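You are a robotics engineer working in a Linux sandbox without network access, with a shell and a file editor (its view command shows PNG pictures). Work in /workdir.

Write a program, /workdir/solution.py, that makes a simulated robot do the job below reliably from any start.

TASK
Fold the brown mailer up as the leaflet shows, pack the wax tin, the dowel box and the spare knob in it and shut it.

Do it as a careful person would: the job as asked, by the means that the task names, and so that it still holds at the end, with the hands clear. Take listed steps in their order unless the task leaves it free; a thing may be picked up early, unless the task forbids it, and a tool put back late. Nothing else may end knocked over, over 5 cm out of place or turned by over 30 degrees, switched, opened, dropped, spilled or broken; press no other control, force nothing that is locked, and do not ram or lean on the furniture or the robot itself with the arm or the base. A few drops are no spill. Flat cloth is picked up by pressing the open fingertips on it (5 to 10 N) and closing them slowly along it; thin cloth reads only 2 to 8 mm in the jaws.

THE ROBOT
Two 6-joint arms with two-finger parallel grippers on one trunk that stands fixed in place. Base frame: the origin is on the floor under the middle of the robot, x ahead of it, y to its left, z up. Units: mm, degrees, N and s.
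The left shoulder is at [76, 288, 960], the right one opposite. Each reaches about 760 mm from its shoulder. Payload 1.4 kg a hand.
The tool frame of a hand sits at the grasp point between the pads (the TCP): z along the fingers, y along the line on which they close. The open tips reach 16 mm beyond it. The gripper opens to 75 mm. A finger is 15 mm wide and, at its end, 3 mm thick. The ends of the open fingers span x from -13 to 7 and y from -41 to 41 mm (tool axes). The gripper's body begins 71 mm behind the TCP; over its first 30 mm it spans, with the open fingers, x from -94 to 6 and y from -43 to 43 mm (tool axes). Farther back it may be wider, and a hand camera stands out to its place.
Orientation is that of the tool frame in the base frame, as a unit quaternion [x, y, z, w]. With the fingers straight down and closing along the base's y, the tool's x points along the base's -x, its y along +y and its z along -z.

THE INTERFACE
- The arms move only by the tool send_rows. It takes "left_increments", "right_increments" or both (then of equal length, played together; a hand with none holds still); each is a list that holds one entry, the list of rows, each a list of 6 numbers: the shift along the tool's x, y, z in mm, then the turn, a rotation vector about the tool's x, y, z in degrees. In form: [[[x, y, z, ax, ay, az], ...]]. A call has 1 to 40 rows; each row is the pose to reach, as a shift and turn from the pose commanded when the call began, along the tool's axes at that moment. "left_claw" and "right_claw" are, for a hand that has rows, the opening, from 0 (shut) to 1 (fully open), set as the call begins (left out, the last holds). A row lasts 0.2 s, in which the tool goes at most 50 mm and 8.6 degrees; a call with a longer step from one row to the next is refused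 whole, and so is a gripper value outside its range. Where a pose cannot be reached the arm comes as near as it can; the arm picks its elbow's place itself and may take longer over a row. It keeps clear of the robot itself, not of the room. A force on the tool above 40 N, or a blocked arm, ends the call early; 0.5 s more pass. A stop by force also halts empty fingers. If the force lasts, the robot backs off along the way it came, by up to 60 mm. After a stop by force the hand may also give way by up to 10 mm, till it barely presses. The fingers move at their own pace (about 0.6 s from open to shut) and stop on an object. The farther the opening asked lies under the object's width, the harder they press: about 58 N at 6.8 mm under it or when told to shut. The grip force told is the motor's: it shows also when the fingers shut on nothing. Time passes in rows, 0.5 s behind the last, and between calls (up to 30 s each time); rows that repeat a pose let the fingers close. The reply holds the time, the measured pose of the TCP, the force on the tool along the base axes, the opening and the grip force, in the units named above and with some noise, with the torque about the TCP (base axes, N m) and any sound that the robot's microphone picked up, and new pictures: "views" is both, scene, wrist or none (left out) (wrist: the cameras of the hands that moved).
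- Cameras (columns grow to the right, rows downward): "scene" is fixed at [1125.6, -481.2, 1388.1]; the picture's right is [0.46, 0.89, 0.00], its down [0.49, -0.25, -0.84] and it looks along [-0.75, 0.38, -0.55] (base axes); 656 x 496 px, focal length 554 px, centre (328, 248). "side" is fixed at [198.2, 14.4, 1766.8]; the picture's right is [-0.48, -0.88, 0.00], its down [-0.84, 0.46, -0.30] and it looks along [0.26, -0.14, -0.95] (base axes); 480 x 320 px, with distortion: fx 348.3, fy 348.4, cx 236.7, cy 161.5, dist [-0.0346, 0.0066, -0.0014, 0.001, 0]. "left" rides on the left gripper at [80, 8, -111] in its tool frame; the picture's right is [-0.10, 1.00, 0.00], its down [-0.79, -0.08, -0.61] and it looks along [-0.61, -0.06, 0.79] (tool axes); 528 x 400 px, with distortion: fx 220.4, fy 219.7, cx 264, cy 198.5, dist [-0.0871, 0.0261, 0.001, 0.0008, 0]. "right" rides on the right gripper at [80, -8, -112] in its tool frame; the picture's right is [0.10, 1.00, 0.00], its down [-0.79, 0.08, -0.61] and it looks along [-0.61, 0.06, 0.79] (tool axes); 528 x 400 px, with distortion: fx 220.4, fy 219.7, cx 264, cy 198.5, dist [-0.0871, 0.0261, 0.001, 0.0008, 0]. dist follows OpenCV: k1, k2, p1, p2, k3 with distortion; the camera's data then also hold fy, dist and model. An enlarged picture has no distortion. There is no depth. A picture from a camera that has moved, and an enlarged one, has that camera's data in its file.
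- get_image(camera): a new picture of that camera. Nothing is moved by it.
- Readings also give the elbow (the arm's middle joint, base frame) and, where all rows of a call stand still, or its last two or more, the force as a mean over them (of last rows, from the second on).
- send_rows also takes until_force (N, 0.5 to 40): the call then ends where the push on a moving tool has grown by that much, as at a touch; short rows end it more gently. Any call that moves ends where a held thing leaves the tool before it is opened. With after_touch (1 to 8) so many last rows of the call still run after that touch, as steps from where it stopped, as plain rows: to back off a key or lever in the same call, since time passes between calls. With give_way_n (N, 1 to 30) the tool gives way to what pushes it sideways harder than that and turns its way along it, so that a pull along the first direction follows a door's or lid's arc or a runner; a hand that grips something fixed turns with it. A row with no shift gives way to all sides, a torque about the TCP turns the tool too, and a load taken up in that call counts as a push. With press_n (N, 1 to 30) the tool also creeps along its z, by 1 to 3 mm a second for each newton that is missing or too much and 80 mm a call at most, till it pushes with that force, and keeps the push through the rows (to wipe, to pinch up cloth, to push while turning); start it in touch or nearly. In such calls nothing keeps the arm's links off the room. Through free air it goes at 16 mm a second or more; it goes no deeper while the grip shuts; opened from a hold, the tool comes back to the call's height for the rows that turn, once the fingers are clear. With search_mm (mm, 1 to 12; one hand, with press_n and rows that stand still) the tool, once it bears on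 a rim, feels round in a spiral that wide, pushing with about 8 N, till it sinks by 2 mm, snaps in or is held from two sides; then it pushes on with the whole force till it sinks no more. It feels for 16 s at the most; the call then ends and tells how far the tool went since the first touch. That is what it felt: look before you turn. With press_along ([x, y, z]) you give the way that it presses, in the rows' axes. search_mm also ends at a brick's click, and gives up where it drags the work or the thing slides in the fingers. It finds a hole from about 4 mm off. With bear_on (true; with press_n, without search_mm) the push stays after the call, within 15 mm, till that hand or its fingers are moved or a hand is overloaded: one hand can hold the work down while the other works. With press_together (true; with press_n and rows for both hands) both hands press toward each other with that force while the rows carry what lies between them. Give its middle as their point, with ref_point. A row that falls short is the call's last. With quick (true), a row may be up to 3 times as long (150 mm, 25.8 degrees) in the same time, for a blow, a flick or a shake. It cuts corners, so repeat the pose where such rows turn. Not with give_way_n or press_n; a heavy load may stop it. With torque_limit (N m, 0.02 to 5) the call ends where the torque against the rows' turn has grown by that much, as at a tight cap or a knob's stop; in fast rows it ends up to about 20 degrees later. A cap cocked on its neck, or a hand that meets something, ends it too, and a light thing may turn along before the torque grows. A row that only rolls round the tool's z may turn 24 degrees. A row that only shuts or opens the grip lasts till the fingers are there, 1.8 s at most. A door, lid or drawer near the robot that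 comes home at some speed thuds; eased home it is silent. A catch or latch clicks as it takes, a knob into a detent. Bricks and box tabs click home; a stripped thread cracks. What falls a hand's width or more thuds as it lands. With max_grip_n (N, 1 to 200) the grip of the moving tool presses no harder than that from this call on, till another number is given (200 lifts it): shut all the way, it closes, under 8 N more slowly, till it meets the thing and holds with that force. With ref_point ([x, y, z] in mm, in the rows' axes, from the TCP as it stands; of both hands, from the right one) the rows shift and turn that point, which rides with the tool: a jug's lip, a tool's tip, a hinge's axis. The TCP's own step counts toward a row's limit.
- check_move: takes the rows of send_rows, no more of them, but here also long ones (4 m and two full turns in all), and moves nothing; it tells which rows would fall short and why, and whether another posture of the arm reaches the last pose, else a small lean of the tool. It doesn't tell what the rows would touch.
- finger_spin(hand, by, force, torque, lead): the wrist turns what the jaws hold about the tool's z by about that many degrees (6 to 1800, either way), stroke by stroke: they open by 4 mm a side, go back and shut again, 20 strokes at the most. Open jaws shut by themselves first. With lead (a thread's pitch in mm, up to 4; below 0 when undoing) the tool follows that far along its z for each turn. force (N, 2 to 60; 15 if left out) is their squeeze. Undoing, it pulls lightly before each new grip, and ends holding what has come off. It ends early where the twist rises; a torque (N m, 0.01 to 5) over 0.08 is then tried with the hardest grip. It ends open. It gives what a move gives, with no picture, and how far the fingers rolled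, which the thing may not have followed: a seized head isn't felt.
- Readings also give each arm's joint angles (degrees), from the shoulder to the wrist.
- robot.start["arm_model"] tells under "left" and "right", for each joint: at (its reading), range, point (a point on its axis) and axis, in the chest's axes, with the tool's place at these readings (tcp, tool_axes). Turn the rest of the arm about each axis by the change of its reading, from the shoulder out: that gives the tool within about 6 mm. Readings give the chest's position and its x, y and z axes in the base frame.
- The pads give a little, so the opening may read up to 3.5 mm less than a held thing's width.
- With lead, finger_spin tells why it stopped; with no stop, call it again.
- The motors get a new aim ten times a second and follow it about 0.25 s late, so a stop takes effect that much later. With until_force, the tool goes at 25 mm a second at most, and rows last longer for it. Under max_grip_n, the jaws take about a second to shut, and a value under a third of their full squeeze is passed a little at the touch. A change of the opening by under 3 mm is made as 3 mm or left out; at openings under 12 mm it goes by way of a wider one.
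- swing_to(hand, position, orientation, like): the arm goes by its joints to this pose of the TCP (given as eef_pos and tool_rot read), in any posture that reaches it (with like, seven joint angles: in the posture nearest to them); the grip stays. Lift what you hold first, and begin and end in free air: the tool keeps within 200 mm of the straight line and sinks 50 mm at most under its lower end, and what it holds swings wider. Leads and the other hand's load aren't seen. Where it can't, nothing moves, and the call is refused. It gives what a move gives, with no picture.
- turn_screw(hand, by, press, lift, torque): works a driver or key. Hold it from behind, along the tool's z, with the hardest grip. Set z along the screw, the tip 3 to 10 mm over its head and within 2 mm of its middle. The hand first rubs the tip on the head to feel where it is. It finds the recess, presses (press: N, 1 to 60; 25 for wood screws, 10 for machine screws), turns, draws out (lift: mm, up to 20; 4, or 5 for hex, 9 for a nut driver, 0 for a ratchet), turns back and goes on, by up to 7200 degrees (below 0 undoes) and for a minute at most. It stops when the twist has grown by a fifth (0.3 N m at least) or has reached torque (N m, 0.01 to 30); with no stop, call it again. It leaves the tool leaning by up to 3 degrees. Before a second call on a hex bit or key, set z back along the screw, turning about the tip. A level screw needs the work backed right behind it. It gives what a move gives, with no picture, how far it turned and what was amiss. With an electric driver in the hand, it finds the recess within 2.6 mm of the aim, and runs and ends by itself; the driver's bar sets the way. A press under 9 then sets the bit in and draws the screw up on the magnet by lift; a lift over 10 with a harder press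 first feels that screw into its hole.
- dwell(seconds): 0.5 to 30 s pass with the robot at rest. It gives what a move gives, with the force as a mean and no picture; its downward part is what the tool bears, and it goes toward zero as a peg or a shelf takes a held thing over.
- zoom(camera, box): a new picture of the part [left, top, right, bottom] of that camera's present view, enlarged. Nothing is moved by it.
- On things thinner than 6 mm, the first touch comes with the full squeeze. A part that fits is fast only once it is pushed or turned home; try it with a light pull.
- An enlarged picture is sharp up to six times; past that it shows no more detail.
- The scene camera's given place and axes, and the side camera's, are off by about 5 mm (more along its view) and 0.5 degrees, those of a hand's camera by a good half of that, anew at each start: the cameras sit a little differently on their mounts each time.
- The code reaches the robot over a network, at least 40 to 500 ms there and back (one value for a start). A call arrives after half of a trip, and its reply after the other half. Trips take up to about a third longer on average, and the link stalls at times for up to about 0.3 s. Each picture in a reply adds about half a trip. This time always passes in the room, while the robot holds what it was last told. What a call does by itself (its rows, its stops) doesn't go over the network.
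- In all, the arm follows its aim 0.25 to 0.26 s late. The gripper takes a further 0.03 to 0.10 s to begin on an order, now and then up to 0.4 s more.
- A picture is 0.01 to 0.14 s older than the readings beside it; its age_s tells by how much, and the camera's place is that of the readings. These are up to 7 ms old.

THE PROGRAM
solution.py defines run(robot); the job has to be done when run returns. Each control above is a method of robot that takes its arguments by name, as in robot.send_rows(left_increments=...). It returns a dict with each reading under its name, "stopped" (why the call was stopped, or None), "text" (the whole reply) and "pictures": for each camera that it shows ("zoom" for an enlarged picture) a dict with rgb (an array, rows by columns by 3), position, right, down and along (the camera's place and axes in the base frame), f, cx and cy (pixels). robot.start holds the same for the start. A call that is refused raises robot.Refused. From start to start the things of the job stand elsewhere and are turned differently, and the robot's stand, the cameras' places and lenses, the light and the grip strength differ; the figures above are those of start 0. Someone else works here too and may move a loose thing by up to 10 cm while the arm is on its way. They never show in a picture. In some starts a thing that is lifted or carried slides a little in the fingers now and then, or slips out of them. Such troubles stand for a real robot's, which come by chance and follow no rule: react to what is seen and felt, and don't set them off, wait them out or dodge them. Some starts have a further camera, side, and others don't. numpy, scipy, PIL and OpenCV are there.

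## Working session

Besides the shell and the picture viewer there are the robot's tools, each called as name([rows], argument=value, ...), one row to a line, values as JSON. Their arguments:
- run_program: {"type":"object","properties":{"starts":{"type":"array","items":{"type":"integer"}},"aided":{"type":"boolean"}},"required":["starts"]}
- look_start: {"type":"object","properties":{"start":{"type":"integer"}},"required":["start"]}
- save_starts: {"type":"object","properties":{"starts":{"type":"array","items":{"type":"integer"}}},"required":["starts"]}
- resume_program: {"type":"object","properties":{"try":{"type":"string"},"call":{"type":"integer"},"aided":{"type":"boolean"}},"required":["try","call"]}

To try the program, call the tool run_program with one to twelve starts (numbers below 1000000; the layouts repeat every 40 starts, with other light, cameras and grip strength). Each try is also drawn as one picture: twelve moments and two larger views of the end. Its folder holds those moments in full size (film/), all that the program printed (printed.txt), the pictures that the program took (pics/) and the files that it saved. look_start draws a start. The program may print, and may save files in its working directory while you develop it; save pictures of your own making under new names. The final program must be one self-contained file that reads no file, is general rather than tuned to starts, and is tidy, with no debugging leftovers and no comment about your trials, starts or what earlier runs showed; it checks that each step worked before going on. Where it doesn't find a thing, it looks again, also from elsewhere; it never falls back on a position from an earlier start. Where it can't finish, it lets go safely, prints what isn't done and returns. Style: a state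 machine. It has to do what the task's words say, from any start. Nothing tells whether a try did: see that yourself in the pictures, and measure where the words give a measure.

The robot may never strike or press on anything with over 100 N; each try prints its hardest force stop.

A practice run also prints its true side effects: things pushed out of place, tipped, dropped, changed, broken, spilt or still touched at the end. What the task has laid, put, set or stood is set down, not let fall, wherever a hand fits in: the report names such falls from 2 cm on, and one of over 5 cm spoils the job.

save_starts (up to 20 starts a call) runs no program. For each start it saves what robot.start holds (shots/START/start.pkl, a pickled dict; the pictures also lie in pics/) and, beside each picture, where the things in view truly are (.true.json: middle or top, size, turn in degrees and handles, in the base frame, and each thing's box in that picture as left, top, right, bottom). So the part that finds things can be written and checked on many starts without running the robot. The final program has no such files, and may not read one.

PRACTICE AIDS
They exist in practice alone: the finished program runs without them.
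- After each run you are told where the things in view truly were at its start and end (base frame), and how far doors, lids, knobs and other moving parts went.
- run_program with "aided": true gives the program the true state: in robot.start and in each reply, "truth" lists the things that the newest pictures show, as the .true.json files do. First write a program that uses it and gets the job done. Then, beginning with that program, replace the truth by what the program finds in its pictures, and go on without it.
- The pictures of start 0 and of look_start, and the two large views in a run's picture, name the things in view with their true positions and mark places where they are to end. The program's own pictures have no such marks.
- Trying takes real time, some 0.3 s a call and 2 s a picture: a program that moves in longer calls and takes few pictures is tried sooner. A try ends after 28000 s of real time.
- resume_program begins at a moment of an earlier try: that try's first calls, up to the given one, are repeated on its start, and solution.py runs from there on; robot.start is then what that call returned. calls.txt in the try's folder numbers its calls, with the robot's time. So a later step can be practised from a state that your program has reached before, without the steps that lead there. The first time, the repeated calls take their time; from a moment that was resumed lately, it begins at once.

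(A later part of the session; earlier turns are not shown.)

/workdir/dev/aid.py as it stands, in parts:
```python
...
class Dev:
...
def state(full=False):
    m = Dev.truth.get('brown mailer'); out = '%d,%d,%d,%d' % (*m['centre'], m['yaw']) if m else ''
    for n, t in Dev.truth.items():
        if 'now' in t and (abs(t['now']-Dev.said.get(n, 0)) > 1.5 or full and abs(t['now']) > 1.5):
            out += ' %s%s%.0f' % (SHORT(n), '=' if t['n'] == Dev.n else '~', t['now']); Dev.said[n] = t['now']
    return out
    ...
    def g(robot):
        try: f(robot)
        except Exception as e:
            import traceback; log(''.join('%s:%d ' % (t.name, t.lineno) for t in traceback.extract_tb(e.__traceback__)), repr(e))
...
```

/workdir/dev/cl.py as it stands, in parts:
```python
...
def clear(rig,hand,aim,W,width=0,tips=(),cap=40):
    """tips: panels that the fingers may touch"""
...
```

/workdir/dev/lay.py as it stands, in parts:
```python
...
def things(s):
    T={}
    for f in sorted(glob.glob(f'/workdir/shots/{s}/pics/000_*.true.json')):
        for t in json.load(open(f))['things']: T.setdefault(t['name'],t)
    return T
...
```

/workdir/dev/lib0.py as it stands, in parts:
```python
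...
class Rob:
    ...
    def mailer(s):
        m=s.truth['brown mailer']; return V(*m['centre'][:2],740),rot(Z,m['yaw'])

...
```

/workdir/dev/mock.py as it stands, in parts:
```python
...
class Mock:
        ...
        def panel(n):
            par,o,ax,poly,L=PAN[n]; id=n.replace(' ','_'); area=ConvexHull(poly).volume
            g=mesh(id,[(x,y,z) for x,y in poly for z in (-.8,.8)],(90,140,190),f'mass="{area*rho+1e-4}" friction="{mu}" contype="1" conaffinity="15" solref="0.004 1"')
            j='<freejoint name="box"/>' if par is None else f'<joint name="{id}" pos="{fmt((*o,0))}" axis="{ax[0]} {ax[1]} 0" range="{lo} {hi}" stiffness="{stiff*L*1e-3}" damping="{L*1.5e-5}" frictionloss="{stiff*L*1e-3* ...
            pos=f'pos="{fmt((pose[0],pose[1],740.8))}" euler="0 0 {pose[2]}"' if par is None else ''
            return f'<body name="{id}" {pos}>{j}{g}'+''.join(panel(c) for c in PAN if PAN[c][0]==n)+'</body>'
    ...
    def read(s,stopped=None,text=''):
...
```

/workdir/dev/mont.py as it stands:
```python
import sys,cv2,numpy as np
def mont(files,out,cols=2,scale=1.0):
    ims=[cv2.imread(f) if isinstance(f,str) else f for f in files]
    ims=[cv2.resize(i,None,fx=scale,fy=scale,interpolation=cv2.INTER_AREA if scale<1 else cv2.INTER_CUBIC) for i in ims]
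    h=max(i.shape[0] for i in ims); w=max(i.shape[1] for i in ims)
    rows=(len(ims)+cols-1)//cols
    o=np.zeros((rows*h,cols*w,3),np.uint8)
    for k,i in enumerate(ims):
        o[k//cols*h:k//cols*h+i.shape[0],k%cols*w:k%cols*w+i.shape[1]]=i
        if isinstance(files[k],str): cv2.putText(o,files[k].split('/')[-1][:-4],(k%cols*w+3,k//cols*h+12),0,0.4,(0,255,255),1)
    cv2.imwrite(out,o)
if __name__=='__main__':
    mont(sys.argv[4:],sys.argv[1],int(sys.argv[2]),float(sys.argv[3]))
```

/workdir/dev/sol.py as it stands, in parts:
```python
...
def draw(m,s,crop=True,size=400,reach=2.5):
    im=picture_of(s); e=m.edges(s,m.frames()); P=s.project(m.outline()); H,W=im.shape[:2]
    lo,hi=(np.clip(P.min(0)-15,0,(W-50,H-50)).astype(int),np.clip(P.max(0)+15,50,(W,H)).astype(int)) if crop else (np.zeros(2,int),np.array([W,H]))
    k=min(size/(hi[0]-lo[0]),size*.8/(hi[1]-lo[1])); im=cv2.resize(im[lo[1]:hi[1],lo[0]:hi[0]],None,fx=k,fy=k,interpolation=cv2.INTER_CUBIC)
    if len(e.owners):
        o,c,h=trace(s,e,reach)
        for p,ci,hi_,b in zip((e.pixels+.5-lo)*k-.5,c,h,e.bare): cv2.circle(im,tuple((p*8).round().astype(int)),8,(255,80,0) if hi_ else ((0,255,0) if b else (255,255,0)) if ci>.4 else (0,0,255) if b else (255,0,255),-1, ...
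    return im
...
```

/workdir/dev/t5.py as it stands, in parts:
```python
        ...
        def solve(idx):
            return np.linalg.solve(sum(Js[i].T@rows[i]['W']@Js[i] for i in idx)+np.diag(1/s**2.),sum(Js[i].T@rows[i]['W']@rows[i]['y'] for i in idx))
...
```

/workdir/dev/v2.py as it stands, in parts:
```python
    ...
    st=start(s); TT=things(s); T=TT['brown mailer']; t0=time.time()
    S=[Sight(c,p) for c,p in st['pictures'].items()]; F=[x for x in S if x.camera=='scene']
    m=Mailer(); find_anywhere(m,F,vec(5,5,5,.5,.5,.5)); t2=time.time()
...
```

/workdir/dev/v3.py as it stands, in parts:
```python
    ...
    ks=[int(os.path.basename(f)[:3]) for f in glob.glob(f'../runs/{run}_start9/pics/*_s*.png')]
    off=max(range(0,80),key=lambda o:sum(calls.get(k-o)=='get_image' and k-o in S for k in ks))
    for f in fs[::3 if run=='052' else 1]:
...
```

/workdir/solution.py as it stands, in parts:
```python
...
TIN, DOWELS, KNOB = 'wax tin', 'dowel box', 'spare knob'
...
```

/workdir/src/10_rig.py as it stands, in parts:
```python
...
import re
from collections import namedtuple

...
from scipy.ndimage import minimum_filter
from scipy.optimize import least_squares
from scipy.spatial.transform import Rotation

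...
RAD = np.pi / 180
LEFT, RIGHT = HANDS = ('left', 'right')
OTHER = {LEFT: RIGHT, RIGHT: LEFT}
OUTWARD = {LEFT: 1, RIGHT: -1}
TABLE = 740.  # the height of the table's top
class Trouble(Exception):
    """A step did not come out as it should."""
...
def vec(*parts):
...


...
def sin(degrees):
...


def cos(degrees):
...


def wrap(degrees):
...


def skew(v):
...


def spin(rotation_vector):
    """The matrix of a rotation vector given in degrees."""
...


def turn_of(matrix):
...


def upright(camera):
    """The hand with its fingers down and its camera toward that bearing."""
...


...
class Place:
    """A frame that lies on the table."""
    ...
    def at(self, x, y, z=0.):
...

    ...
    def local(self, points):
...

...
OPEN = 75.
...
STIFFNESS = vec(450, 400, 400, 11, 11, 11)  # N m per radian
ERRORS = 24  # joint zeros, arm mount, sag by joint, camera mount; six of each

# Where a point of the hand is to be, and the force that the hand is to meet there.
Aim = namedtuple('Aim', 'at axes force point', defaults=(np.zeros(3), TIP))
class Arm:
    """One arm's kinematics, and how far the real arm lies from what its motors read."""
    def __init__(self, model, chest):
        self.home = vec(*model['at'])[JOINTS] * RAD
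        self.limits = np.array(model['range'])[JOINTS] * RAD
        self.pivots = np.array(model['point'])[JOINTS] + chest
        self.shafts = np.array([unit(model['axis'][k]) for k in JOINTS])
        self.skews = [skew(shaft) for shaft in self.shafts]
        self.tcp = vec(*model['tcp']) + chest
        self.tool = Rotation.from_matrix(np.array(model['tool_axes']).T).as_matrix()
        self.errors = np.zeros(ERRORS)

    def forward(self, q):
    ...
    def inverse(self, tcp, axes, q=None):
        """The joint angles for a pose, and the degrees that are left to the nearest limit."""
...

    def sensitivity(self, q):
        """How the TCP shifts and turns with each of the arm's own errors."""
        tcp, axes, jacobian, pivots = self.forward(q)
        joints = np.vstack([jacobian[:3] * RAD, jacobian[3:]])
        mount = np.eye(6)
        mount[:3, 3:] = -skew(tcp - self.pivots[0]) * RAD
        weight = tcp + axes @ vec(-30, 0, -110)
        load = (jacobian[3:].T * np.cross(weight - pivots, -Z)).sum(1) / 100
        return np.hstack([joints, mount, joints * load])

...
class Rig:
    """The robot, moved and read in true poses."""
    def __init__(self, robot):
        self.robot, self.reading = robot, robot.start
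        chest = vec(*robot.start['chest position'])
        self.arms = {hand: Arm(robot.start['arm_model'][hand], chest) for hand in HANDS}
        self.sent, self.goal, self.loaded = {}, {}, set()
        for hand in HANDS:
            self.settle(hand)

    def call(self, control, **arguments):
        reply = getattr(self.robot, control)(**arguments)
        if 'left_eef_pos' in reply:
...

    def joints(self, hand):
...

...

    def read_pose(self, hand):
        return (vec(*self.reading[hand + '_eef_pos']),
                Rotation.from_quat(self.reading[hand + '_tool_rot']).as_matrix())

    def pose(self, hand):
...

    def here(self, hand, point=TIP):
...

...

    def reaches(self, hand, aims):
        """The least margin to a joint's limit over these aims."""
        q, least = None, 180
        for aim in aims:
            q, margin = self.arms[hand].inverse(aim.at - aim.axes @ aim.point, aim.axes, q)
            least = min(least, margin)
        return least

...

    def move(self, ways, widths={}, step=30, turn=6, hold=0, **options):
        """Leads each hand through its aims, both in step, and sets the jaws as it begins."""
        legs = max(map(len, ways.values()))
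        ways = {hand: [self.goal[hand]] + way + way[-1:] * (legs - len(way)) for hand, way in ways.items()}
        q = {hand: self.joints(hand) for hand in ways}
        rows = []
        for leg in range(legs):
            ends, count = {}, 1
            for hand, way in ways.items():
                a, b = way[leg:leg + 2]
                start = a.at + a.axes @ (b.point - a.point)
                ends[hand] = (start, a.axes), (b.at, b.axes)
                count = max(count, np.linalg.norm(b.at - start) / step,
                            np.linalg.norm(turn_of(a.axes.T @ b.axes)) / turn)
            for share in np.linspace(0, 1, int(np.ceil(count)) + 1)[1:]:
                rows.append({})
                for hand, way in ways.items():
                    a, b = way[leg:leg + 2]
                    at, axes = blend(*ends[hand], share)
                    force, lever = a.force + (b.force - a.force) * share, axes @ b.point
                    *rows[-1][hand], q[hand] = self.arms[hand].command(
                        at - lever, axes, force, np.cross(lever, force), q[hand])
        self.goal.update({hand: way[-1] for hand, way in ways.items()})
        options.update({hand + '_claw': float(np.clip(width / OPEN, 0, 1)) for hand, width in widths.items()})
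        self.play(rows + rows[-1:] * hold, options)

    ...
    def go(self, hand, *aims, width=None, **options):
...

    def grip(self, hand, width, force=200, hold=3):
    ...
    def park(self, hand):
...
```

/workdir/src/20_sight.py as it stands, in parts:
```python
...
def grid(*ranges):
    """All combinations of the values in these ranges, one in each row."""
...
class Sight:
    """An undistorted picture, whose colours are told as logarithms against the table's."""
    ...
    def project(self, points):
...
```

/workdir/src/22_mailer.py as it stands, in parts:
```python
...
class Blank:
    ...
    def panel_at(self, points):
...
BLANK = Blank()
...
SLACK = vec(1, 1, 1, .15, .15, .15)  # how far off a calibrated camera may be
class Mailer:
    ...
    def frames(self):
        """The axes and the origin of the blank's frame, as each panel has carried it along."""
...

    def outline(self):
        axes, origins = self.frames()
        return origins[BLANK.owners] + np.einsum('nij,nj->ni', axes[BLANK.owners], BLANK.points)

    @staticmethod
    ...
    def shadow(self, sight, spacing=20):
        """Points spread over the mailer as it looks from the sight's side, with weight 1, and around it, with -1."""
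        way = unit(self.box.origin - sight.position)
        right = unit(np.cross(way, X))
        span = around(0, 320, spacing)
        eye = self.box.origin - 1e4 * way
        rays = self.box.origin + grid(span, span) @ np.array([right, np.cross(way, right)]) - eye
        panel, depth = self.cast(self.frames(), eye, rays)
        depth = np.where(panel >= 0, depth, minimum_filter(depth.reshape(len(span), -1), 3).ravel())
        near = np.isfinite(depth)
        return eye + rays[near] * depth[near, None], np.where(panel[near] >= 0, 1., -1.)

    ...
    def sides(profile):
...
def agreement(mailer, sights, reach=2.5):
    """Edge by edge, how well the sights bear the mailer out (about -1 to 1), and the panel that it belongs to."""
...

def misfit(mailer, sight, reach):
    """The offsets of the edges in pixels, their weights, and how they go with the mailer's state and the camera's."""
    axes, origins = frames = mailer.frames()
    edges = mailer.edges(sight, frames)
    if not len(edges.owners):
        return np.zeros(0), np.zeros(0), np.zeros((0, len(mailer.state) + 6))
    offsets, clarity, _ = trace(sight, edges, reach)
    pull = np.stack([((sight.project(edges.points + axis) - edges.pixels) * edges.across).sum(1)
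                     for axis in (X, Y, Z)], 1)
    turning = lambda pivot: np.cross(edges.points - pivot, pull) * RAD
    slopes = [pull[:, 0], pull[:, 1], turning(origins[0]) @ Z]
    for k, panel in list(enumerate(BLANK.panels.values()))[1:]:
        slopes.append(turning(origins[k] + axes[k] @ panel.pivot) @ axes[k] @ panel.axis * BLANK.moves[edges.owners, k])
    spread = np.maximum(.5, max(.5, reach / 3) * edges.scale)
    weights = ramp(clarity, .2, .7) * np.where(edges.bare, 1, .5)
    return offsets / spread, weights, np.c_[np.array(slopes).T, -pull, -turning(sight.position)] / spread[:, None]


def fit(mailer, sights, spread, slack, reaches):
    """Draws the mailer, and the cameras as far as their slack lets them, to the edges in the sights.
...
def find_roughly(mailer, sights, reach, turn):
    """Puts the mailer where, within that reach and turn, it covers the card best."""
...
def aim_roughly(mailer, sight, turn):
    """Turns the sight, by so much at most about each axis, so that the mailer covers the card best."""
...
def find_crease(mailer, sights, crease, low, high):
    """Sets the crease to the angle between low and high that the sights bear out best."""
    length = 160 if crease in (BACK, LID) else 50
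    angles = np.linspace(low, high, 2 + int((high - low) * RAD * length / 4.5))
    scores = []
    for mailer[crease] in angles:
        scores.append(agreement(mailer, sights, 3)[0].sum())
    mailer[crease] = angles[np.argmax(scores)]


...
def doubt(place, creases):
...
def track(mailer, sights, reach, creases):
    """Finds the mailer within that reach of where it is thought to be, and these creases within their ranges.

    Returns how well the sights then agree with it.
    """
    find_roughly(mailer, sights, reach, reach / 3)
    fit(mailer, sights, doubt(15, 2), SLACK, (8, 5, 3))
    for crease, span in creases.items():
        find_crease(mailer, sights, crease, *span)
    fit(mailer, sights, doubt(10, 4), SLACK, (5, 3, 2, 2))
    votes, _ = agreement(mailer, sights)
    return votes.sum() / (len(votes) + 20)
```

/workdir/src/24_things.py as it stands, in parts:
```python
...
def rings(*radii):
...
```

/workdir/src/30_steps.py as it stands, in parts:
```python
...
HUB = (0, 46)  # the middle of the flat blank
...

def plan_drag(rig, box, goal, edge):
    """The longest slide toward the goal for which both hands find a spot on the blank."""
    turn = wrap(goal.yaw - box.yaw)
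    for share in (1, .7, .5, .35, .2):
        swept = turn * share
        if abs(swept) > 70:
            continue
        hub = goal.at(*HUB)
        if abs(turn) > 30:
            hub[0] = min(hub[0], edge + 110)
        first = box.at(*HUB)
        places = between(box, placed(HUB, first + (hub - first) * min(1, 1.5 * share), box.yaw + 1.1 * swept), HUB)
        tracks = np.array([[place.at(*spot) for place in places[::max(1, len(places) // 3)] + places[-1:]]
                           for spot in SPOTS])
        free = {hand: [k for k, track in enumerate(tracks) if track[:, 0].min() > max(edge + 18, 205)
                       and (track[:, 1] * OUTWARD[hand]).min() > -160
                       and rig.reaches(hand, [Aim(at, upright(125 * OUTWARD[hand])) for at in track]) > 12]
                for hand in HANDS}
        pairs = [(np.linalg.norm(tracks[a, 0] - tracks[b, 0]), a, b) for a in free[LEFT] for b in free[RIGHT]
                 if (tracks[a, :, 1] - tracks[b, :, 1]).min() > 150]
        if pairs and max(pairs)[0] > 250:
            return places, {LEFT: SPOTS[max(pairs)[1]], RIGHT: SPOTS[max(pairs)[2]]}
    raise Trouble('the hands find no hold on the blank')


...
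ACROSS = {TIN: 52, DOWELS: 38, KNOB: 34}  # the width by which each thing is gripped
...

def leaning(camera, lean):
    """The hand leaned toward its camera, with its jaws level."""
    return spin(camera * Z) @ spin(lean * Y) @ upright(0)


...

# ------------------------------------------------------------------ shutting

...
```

View /workdir/dev/v.png

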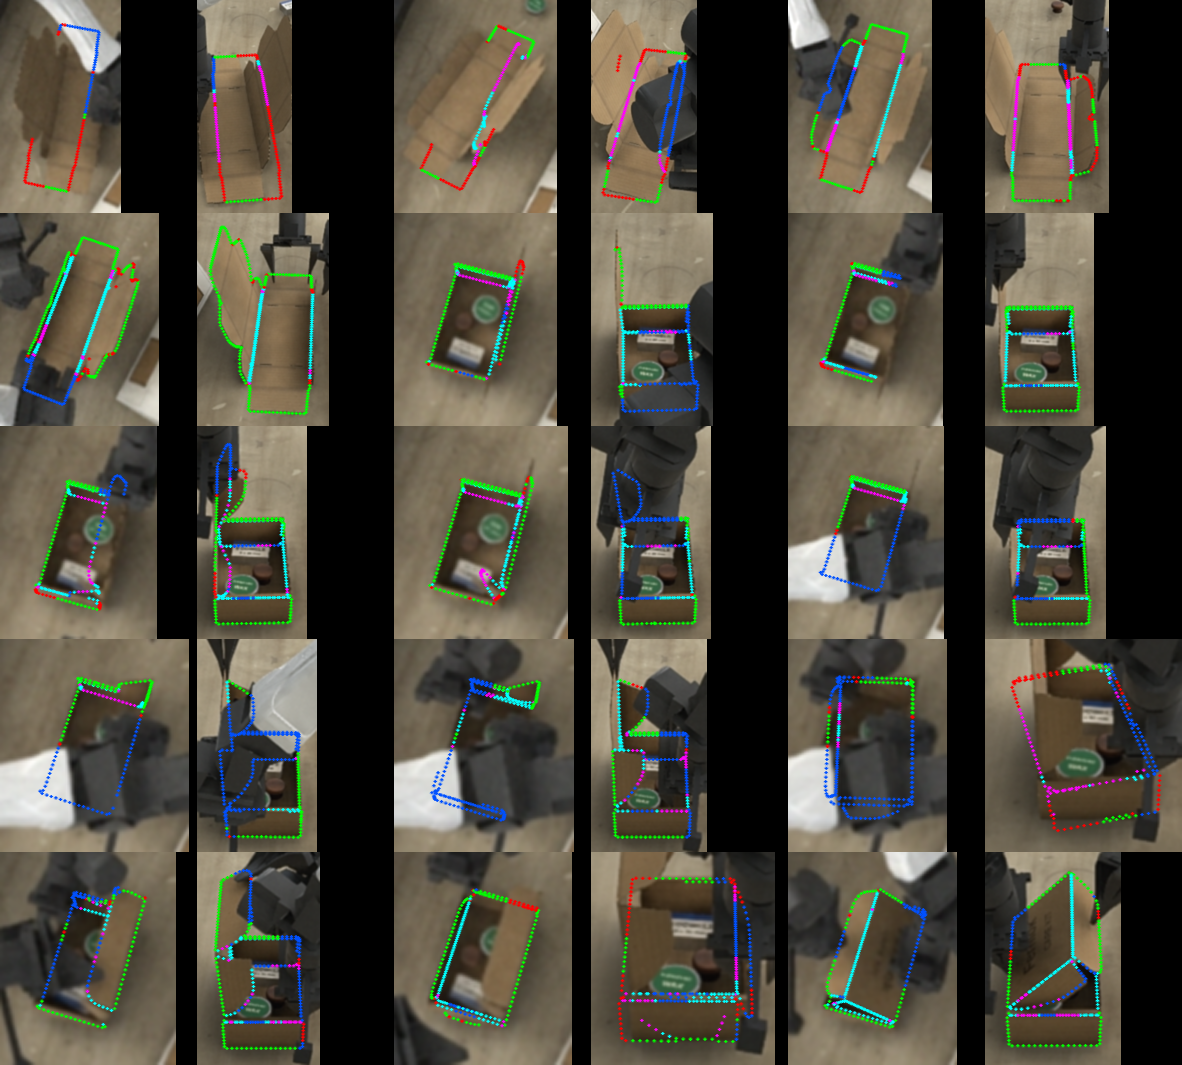

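```bash
cd /workdir && df -h . | tail -1
python3 - <<'EOF'
p='/workdir/src/10_rig.py'; s=open(p).read()
s=s.replace("from scipy.optimize import least_squares\n","").replace("from collections import namedtuple","from collections import Counter, namedtuple")
s=s.replace("from scipy.spatial.transform","from scipy.spatial.distance import cdist\nfrom scipy.spatial.transform")
s=s.replace('''ERRORS = 24  # joint zeros, arm mount, sag by joint, camera mount; six of each
''','''BEAM = vec(-200, -435, 800), vec(165, 435, 860)  # the corners of the beam that bears the arms
FINGER_BALLS = np.array([(0, 2, 9, 8), (-12, 4, -14, 15), (-30, 6, -38, 21)])  # x, y, z and radius
HAND_BALLS = np.array([(-20, 20, -76, 32), (-20, -20, -76, 32), (-68, 20, -76, 32), (-68, -20, -76, 32),
                       (-44, 0, -125, 32), (-44, 0, -170, 34), (35, 0, -122, 12), (88, 0, -119, 24)])
''')
s=s.replace("        self.errors = np.zeros(ERRORS)\n","        self.errors = np.zeros(24)  # joint zeros, arm mount, sag by joint, camera mount; six of each\n")
s=s.replace('''    def sensitivity(self, q):''','''    def balls(self, q, width):
        """The middles and radii of balls that hold the fingers, the hand, the wrist and the forearm."""
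        tcp, axes, jacobian, pivots = self.forward(q)
        finger = FINGER_BALLS + (0, width / 2, 0, 0)
        hand = np.r_[finger, finger * (1, -1, 1, 1), HAND_BALLS]
        motor = tcp + axes @ vec(-44, 0, -166) + 72 * jacobian[3:, 4]
        forearm = np.linspace(pivots[3], pivots[2], 5)
        return np.r_[tcp + hand[:, :3] @ axes.T, [motor], forearm], np.r_[hand[:, 3], [40] * 6]

    def sensitivity(self, q):''')
s=s.replace('''        self.sent, self.goal, self.loaded = {}, {}, set()
''','''        self.sent, self.goal = {}, {}
        self.loaded = set()  # the hands that carry a thing
        self.obstacles = np.zeros((0, 3))  # points of what stands on the table
''')
a=s.index("    def reaches("); b=s.index("    def move(")
s=s[:a]+'''    def postures(self, hand, aims, q=None):
        """The joint angles for each of these aims, and the least margin to a joint's limit."""
        postures, least = [], 180
        for aim in aims:
            q, margin = self.arms[hand].inverse(aim.at - aim.axes @ aim.point, aim.axes, q)
            postures.append(q)
            least = min(least, margin)
        return postures, least

    def reaches(self, hand, aims):
        return self.postures(hand, aims)[1]

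    def room(self, hand, q, width, obstacles):
        """For each of the arm's balls, how far it is from the beam and from these points."""
        middles, radii = self.arms[hand].balls(q, width)
        room = np.linalg.norm(middles - np.clip(middles, *BEAM), axis=1)
        if len(obstacles):
            room = np.minimum(room, cdist(middles, obstacles).min(1))
        return room - radii

    def line(self, hand, start, end):
        """Aims along a straight line, between which the hand turns as its joints turn most simply."""
        (first,), _ = self.postures(hand, [start])
        (last,), _ = self.postures(hand, [end])
        count = 2 + int(max(np.linalg.norm(end.at - start.at) / 40, np.abs(last - first).max() / RAD / 12))
        return [Aim(start.at + (end.at - start.at) * share, self.arms[hand].forward(first + (last - first) * share)[1],
                    point=end.point) for share in np.linspace(0, 1, count)[1:-1]] + [end]

    def route(self, hand, end, width, company=True):
        """The shortest of a few ways to the aim that keeps clear of things, or else the clearest."""
        start, other = self.here(hand, end.point), OTHER[hand]
        width = max(self.width(hand), width or 0)
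        middles, radii = self.arms[other].balls(self.joints(other), self.width(other))

        def room(aims):
            postures, margin = self.postures(hand, aims, self.joints(hand) if aims[0] is start else None)
            least = np.inf if margin > 1 else -1000
            for q in postures:
                own, sizes = self.arms[hand].balls(q, width)
                apart = (cdist(own, middles) - radii - sizes[:, None]).min() if company else np.inf
                least = min(least, self.room(hand, q, width, self.obstacles).min() - 30 * (hand in self.loaded),
                            (own[:, 2] - sizes).min() - TABLE, apart)
            return least

        def gates(aim):
            shifts = -80 * aim.axes[:, 2], 130 * Z, vec(0, 140 * OUTWARD[hand], 50)
            return [[]] + [[aim._replace(at=aim.at + by)] for by in shifts]

        enough, best = min(22, room([start]), room([end])) - 2, (-np.inf, None)
        choices = [[start, *first, *second, end] for first in gates(start) for second in gates(end)]
        for stops in sorted(choices, key=lambda stops: sum(
                40 + np.linalg.norm(a.at - b.at) for a, b in zip(stops, stops[1:]))):
            way = [aim for a, b in zip(stops, stops[1:]) for aim in self.line(hand, a, b)]
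            best = max(best, (room([start] + way), way), key=lambda pair: pair[0])
            if best[0] > enough:
                break
        return best[1]

    def swing(self, hand, aim, width=None):
        """Goes to the aim through free air."""
        self.go(hand, *self.route(hand, aim, width), width=width, step=45, turn=8.2)

    def swing_apart(self, aims):
        """Takes the hands, opened, to aims on their own sides."""
        ways = {hand: self.route(hand, aim, None, len(aims) == 1) for hand, aim in aims.items()}
        self.move(ways, step=45, turn=8.2)
        if any(self.width(hand) < OPEN - 3 for hand in aims):
            self.move({hand: [aim] for hand, aim in aims.items()}, dict.fromkeys(aims, OPEN), hold=1, max_grip_n=200)

'''+s[b:]
open(p,'w').write(s)

p='/workdir/src/22_mailer.py'; s=open(p).read()
s=s.replace('''    def outline(self):
        axes, origins = self.frames()
        return origins[BLANK.owners] + np.einsum('nij,nj->ni', axes[BLANK.owners], BLANK.points)
''','''    def points(self):
        """Points along the panels' edges and on their faces."""
        axes, origins = self.frames()
        points, owners = np.r_[BLANK.points, BLANK.points - 25 * BLANK.outward], np.tile(BLANK.owners, 2)
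        keep = np.r_[np.ones(len(BLANK.owners), bool), (BLANK.panel_at(points) == owners)[len(BLANK.owners):]]
        return (origins[owners] + np.einsum('nij,nj->ni', axes[owners], points))[keep]
''')
s=s.replace('''def misfit(''','''def cover(mailer, sights):
    """The area of card that the mailer covers in the sights, less that of table, in square mm."""
    axes, origins = mailer.frames()
    corners = [origins[k] + np.array(panel.outline) @ axes[k, :, :2].T for k, panel in enumerate(BLANK.panels.values())]
    area = 0
    for sight in sights:
        mask = np.zeros(sight.card.shape, np.uint8)
        for outline in corners:
            cv2.fillPoly(mask, [np.clip(sight.project(outline) * 8, -2e4, 2e4).astype(np.int32)], 1, shift=3)
        scale = sight.lens[0, 0] / np.linalg.norm(origins[0] - sight.position)
        area += cv2.mean(sight.card, mask)[0] * cv2.countNonZero(mask) / scale ** 2
    return area


def misfit(''')
s=s.replace("scores.append(agreement(mailer, sights, 3)[0].sum())","scores.append(agreement(mailer, sights, 3)[0].sum() + cover(mailer, sights) / 50)")
s=s.replace('''    find_roughly(mailer, sights, reach, reach / 3)
    fit(mailer, sights, doubt(15, 2), SLACK, (8, 5, 3))
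    for crease, span in creases.items():
        find_crease(mailer, sights, crease, *span)
''','''    for reach in (reach, 15) if creases else (reach,):
        find_roughly(mailer, sights, reach, reach / 3)
        fit(mailer, sights, doubt(15, 1), SLACK, (8, 5, 3))
        for crease, span in creases.items():
            find_crease(mailer, sights, crease, *span)
''')
open(p,'w').write(s)
EOF
sed -i 's/m.outline()/m.points()/' dev/sol.py
cat > src/26_eyes.py <<'EOF'


# ------------------------------------------------------------------ the cameras and their calibration

ARM_DOUBT = np.r_[[2] * 6, 4, 4, 4, 2, 2, 2, [1] * 6, 3, 3, 3, .4, .4, .4]  # as Arm.errors
STAND_DOUBT = np.r_[[1e-3] * 18, 5, 5, 9, .5, .5, .5]
ROUGH_SLACK = vec(10, 10, 10, 3, 3, 3)
SCATTER = vec(.4, .4, .4, .07, .07, .07)  # what is left of a camera's error when all of these are known

# A camera's place as it is given, and the hand that carries it.
Mount = namedtuple('Mount', 'camera position axes tcp tool sensitivity')
# A camera's place in the blank's frame as a picture shows it, and the root of the information on that.
Fix = namedtuple('Fix', 'mount position axes weight')


def leaning(camera, lean, sideways=0):
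    """The hand leaned toward its camera; its jaws are level unless it also leans sideways."""
    return spin(camera * Z) @ spin(lean * Y) @ spin(sideways * X) @ upright(0)


def viewpoint(target, distance, axes):
    """The aim from which a hand's camera sees the target past the fingers."""
    return Aim(target - axes @ (distance * vec(-sin(16), 0, cos(16)) + vec(80, 0, -127)), axes)


class Eyes:
    """Takes the pictures, and learns from the flat blank where the cameras and the hands truly are."""

    def __init__(self, rig):
        self.rig, self.tints = rig, {}
        self.stands = [camera for camera in rig.robot.start['pictures'] if camera not in HANDS]
        self.errors = {camera: np.zeros(24) for camera in self.stands}
        self.errors.update({hand: arm.errors for hand, arm in rig.arms.items()})

    def true_pose(self, mount):
        errors = self.errors[mount.camera]
        error = mount.sensitivity @ errors[:18]
        twist = spin(error[3:])
        return (mount.tcp + error[:3] + twist @ (mount.position - mount.tcp + mount.tool @ errors[18:21]),
                twist @ spin(mount.tool @ errors[21:]) @ mount.axes)

    def develop(self, camera, picture):
        sight = Sight(camera, picture, self.tints.get(camera))
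        self.tints[camera] = sight.table_tint
        carrier = ((*self.rig.read_pose(camera), self.rig.arms[camera].sensitivity(self.rig.joints(camera)))
                   if camera in HANDS else (sight.position, sight.axes, np.zeros((6, 18))))
        sight.mount = Mount(camera, sight.position, sight.axes, *carrier)
        sight.position, sight.axes = self.true_pose(sight.mount)
        return sight

    def take(self, camera):
        return self.develop(camera, self.rig.call('get_image', camera=camera)['pictures'][camera])

    def take_close(self, camera, points):
        """An enlarged picture of these points and their surroundings, or a whole one if they fill it."""
        lens = self.rig.robot.start['pictures'][camera]
        position, axes = lens['position'], np.array([lens['right'], lens['down'], lens['along']]).T
        if camera in HANDS:
            tcp, tool = self.rig.pose(camera)
            first = self.rig.read_pose(camera, self.rig.robot.start)
            position, axes = tcp + tool @ first[1].T @ (position - first[0]), tool @ first[1].T @ axes
        rays = (points - position) @ axes
        pixels = lens['f'] * rays[:, :2] / np.maximum(rays[:, 2:], 1) + (lens['cx'], lens['cy'])
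        margin, size = 55 * lens['f'] / np.median(rays[:, 2]), vec(*lens['rgb'].shape[1::-1])
        low, high = np.clip(pixels.min(0) - margin, 0, size), np.clip(pixels.max(0) + margin, 0, size)
        if (high - low).min() < 30 or ((high - low) / size).max() > .85:
            return self.take(camera)
        reply = self.rig.call('zoom', camera=camera, box=[int(edge) for edge in (*low, *high)])
        return self.develop(camera, reply['pictures']['zoom'])

    @staticmethod
    def fix(blank, sight, turn):
        """Where the sight's camera is, told by the blank's outline; None if that isn't clear."""
        blank = copy.deepcopy(blank)
        if turn:
            aim_roughly(blank, sight, turn)
        information = fit(blank, [sight], doubt(.01, .01), ROUGH_SLACK, (20, 12, 8, 5, 3, 2, 2))[-6:, -6:]
        votes, _ = agreement(blank, [sight])
        if len(votes) < 50 or votes.mean() < .5:
            return None
        scatter = np.linalg.inv(information + 1e-6 * np.eye(6)) + np.diag(SCATTER ** 2)
        return Fix(sight.mount, blank.box.local(sight.position), blank.box.axes.T @ sight.axes,
                   np.linalg.inv(np.linalg.cholesky(scatter)))

    def adjust(self, blank, fixes):
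        """Finds the errors, and the blank's place, that explain the fixes. Returns how far off each stays."""
        cameras = list(self.errors)
        prior = np.concatenate([[1e-4] * 3] + [(ARM_DOUBT if camera in HANDS else STAND_DOUBT) ** -2.
                                               for camera in cameras])
        for turn in range(6):
            known = np.concatenate([np.zeros(3), *self.errors.values()])
            information, pull, misses = np.diag(prior), -prior * known, []
            for fix in fixes:
                mount, box = fix.mount, blank.box
                position, axes = self.true_pose(mount)
                miss = fix.weight @ np.r_[box.at(*fix.position) - position, turn_of(box.axes @ fix.axes @ axes.T)]
                lever, slopes = np.eye(6), np.zeros((6, len(prior)))
                lever[:3, 3:] = -skew(position - mount.tcp) * RAD
                slopes[:2, :2], slopes[:, 2] = -np.eye(2), -np.r_[np.cross(Z, position - box.origin) * RAD, Z]
                first = 3 + 24 * cameras.index(mount.camera)
                slopes[:, first:first + 24] = np.c_[lever @ mount.sensitivity, block_diag(mount.tool, mount.tool)]
                slopes = fix.weight @ slopes
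                misses.append(np.linalg.norm(miss))
                trust = 1 / (1 + (misses[-1] / 4) ** 2) if turn > 1 else 1
                information += trust * slopes.T @ slopes
                pull += trust * slopes.T @ miss
            step = np.linalg.solve(information, pull)
            blank.state[:3] += step[:3]
            for errors, change in zip(self.errors.values(), step[3:].reshape(-1, 24)):
                errors += change
        return np.array(misses)


def tour(rig, hand, target, edge, count=17):
    """Views of the target from postures of the arm that are as unlike each other as can be, in a handy order."""
    aims, postures = [], []
    for camera, lean, sideways, distance in grid(np.arange(55, 200, 18), (-10, 8, 26, 42), (-24, 0, 24), (235, 330)):
        aim = viewpoint(target, distance, leaning(camera * OUTWARD[hand], lean, sideways))
        (q,), margin = rig.postures(hand, [aim])
        middles, radii = rig.arms[hand].balls(q, OPEN)
        above = middles[:, 2] - radii - TABLE
        if (margin > 14 and above.min() > 45 and (middles[:, 0] + radii - above / 2).max() < edge + 330
                and rig.room(hand, q, OPEN, []).min() > 30):
            aims.append(aim)
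            postures.append(q)
    apart = cdist(postures, postures)
    chosen = [int(np.argmin(cdist([rig.joints(hand)], postures)))]
    while len(chosen) < min(count, len(aims)):
        chosen.append(int(np.argmax(apart[chosen].min(0))))
    order = [chosen.pop(0)]
    while chosen:
        order.append(chosen.pop(np.argmin(apart[order[-1], chosen])))
    return [aims[k] for k in order]
EOF
python3 - <<'EOF'
p='/workdir/src/10_rig.py'; s=open(p).read()
s=s.replace('''    def read_pose(self, hand):
        return (vec(*self.reading[hand + '_eef_pos']),
                Rotation.from_quat(self.reading[hand + '_tool_rot']).as_matrix())
''','''    def read_pose(self, hand, reading=None):
        reading = reading or self.reading
        return vec(*reading[hand + '_eef_pos']), Rotation.from_quat(reading[hand + '_tool_rot']).as_matrix()
''')
open(p,'w').write(s)
p='/workdir/src/30_steps.py'; s=open(p).read()
a=s.index("def leaning("); b=s.index("# ------------------------------------------------------------------ shutting")
s=s[:a]+'''# A way to hold a thing: the hand, the bearing of its camera, its lean and the thing's width in its jaws.
Grasp = namedtuple('Grasp', 'hand camera lean across')


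def body(name, place):
    """Points on the rim of the thing's top."""
    rim = grid((-30, -15, 0, 15, 30), (-19, 0, 19)) if name == DOWELS else rings(ACROSS[name] / 2)
    return np.array([place.at(x, y, 20) for x, y in rim])


def over(at, grasp, height):
    return Aim(vec(*at[:2], TABLE + height), leaning(grasp.camera, grasp.lean))


def ease(rig, at, grasp, obstacles):
    """How freely the hand gets at a thing in this way: the least of its margins, in degrees and mm."""
    postures, margin = rig.postures(grasp.hand, [over(at, grasp, 6), over(at, grasp, 86)])
    if margin < 3:
        return margin - 100
    middles, radii = rig.arms[grasp.hand].balls(postures[0], OPEN)
    above = (middles[:, 2] - radii)[len(FINGER_BALLS) * 2:].min() - TABLE
    return min(margin, above, *[rig.room(grasp.hand, q, OPEN, obstacles).min() + 5 for q in postures], 25)


def best_grasp(rig, name, place, obstacles, leans, endwise=False):
    """The easiest way to take the thing with one of these leans, the first of them preferred, and its ease."""
    hand = LEFT if place.origin[1] > 0 else RIGHT
    if name == DOWELS:
        ways = [(place.yaw + turn, 60 if turn % 180 else 38) for turn in range(0, 360, 90 if endwise else 180)]
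    else:
        ways = [(camera * OUTWARD[hand], ACROSS[name]) for camera in range(45, 230, 15)]
    grasps = [Grasp(hand, camera, lean, across) for camera, across in ways for lean in leans]
    eases = [ease(rig, place.origin, grasp, obstacles) for grasp in grasps]
    best = np.argmax([value - abs(grasp.lean - leans[0]) / 8 - abs(wrap(grasp.camera - 150 * OUTWARD[hand])) / 30
                      for grasp, value in zip(grasps, eases)])
    return grasps[best], eases[best]


def pick_up(rig, at, grasp, height):
    """Takes the thing under the hand and lifts it to that height."""
    rig.go(grasp.hand, over(at, grasp, 50), over(at, grasp, 6))
    rig.grip(grasp.hand, 0, 14, hold=5)
    if abs(rig.width(grasp.hand) + 1 - grasp.across) > 7:
        raise Trouble('the jaws missed the thing')
    rig.loaded.add(grasp.hand)
    rig.go(grasp.hand, over(at, grasp, height))


def set_down(rig, at, grasp, height):
    """Brings the held thing over that point at that height, lowers it and lets go."""
    hand, floor = grasp.hand, at[2] - TABLE
    rig.swing(hand, over(at, grasp, height))
    if rig.width(hand) < grasp.across - 12:
        raise Trouble('the thing has slipped out of the jaws')
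    rig.go(hand, over(at, grasp, floor + 13), over(at, grasp, floor + 5))
    rig.loaded.discard(hand)
    rig.grip(hand, grasp.across + 8, hold=2)
    rig.go(hand, over(at, grasp, 82))


'''+s[b:]
s=s.replace("""        if abs(turn) > 30:
            hub[0] = min(hub[0], edge + 110)""","""        if abs(turn) > 30:
            hub[0] = edge + 110""")
s=s.replace("""    for hand in HANDS:
        rig.park(hand)


def plan_drag""","""

def plan_drag""")
open(p,'w').write(s)
EOF
cat > dev/v4.py <<'EOF'
from sol import *
class R: pass
EDGE=[272,222,266,314,220,182,270,176,270,160,180,176,220,270,218,174,218,218,222,178,268,220,172,266,268,218,174,174,174,268,316,174,186,224,268,314,172,270,266,222]
if __name__=='__main__':
  for s in range(40):
    r=R(); r.start=start(s); rig=Rig(r); T=things(s); P={n:Place(*T[n]['centre'][:2],T[n]['yaw']) for n in (TIN,DOWELS,KNOB)}; b=T['brown mailer']; b=Place(*b['centre'][:2],b['yaw']); out='%2d'%s; t0=time.time()
    for n in P:
        ob=np.concatenate([body(k,P[k]) for k in P if k!=n]); g,e=best_grasp(rig,n,P[n],ob,(15,0,28,38,-12,-24),True); out+=' | %s %4d %3d e%d'%(g.hand[0],wrap(g.camera),g.lean,e)
    t1=time.time(); print(out,[len(tour(rig,h,b.at(*HUB),EDGE[s],999)) for h in HANDS],'%.1f %.1f'%(t1-t0,time.time()-t1))
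EOF
cd dev && python3 v4.py
```

```text
/dev/vda        252G  2.1G   80G   3% /
 0 | l  150  28 e25 | r -143  15 e25 | r -150  15 e25 [92, 108] 0.9 1.5
 1 | l  150  15 e25 | r -131  15 e25 | r -120  15 e25 [115, 102] 0.4 1.2
 2 | l  150  15 e25 | r -116  15 e25 | r -150  15 e25 [123, 80] 0.7 1.5
 3 | l  150  15 e25 | r  156  15 e25 | r -150  15 e25 [85, 88] 1.0 1.8
 4 | l  150  15 e25 | r -160  15 e25 | r -150  15 e25 [112, 107] 0.4 1.0
 5 | l  150  15 e25 | r -145  15 e25 | r -150  15 e25 [69, 110] 0.7 1.0
 6 | l  150  38 e25 | r -173  28 e25 | r -150  15 e25 [84, 118] 1.3 1.4
 7 | l  150  15 e25 | r -168  15 e25 | r -105  15 e25 [111, 101] 0.4 1.2
 8 | l  150  15 e25 | r -135  15 e25 | r -150  15 e25 [96, 85] 0.3 1.6
 9 | l  150  15 e25 | r -151 -12 e25 | r -150  15 e25 [116, 79] 0.4 1.0
10 | l  150  15 e25 | r -110  15 e25 | r -150  15 e25 [83, 117] 0.3 1.3
11 | l  150  15 e25 | r -166  15 e25 | r -150  15 e25 [113, 101] 0.4 1.0
12 | l  150  15 e25 | r -159  15 e25 | r -150  15 e25 [115, 106] 0.8 1.2
13 | l  150  15 e25 | r  175  15 e25 | r -150  15 e25 [118, 73] 0.4 1.2
14 | l  150  15 e25 | r -130  15 e25 | r -150  28 e25 [93, 98] 0.8 1.5
15 | l  150  15 e25 | r -131 -12 e25 | r -150  15 e25 [107, 112] 0.3 1.1
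16 | l  150  15 e25 | r -156   0 e24 | r -150  15 e25 [107, 99] 0.4 0.9
17 | l  150  15 e25 | r  177  15 e25 | r -165  38 e16 [102, 112] 1.2 1.0
18 | l  165  15 e25 | r  163  15 e25 | r -135  15 e25 [88, 116] 0.8 1.1
19 | l  150  15 e25 | r -129  15 e25 | r -150  15 e25 [61, 100] 0.4 1.1
20 | l  150  15 e25 | r -144  15 e25 | r -165  28 e25 [114, 105] 1.2 1.2
21 | l  150  15 e25 | r  164  15 e25 | r -135  15 e25 [70, 113] 0.5 1.5
22 | l  150  15 e25 | r  165  15 e25 | r -150  15 e25 [107, 107] 0.7 1.1
23 | l  150  15 e25 | r  168  15 e25 | r -150  15 e25 [93, 112] 0.6 1.1
24 | l  150  15 e25 | r  163  15 e25 | r -165  28 e25 [88, 110] 1.2 1.4
25 | l  150  15 e25 | r  147  15 e25 | r -150  15 e25 [112, 111] 0.7 1.1
26 | l  150  15 e25 | r -123  15 e25 | r -120  15 e25 [111, 83] 0.3 1.4
27 | l  120   0 e25 | r -164  15 e25 | r -150  15 e25 [80, 103] 0.4 0.8
28 | l  150  15 e25 | r  177  15 e25 | r -150  15 e25 [110, 72] 0.3 1.0
29 | l  150  15 e25 | r -144  15 e25 | r -180  38 e25 [93, 115] 1.2 1.6
30 | l  150  15 e25 | r  166  38 e25 | r -150  15 e25 [109, 85] 1.0 1.7
31 | l  150  15 e25 | r  179  15 e25 | r -150  15 e25 [77, 98] 0.7 0.9
32 | l  105  15 e24 | r -159  15 e25 | r -150  15 e25 [79, 101] 0.4 0.9
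33 | l  150  15 e25 | r -140  15 e25 | r -150  15 e25 [121, 86] 0.6 1.4
34 | l  150  15 e25 | r -148  15 e25 | r -150  28 e25 [118, 82] 0.8 1.5
35 | l  150  15 e25 | r  143  28 e25 | r -150  15 e25 [87, 106] 0.6 1.7
36 | l  150  15 e25 | r -143  15 e25 | r -150  15 e25 [94, 104] 0.5 0.9
37 | l  150  15 e25 | r  179  15 e25 | r -150  15 e25 [107, 95] 1.0 1.5
38 | l  150  15 e25 | r  177  15 e25 | r -150  15 e25 [112, 108] 0.8 1.3
39 | l  135  15 e25 | r -180  15 e25 | r -150  28 e25 [118, 93] 1.0 1.5
```

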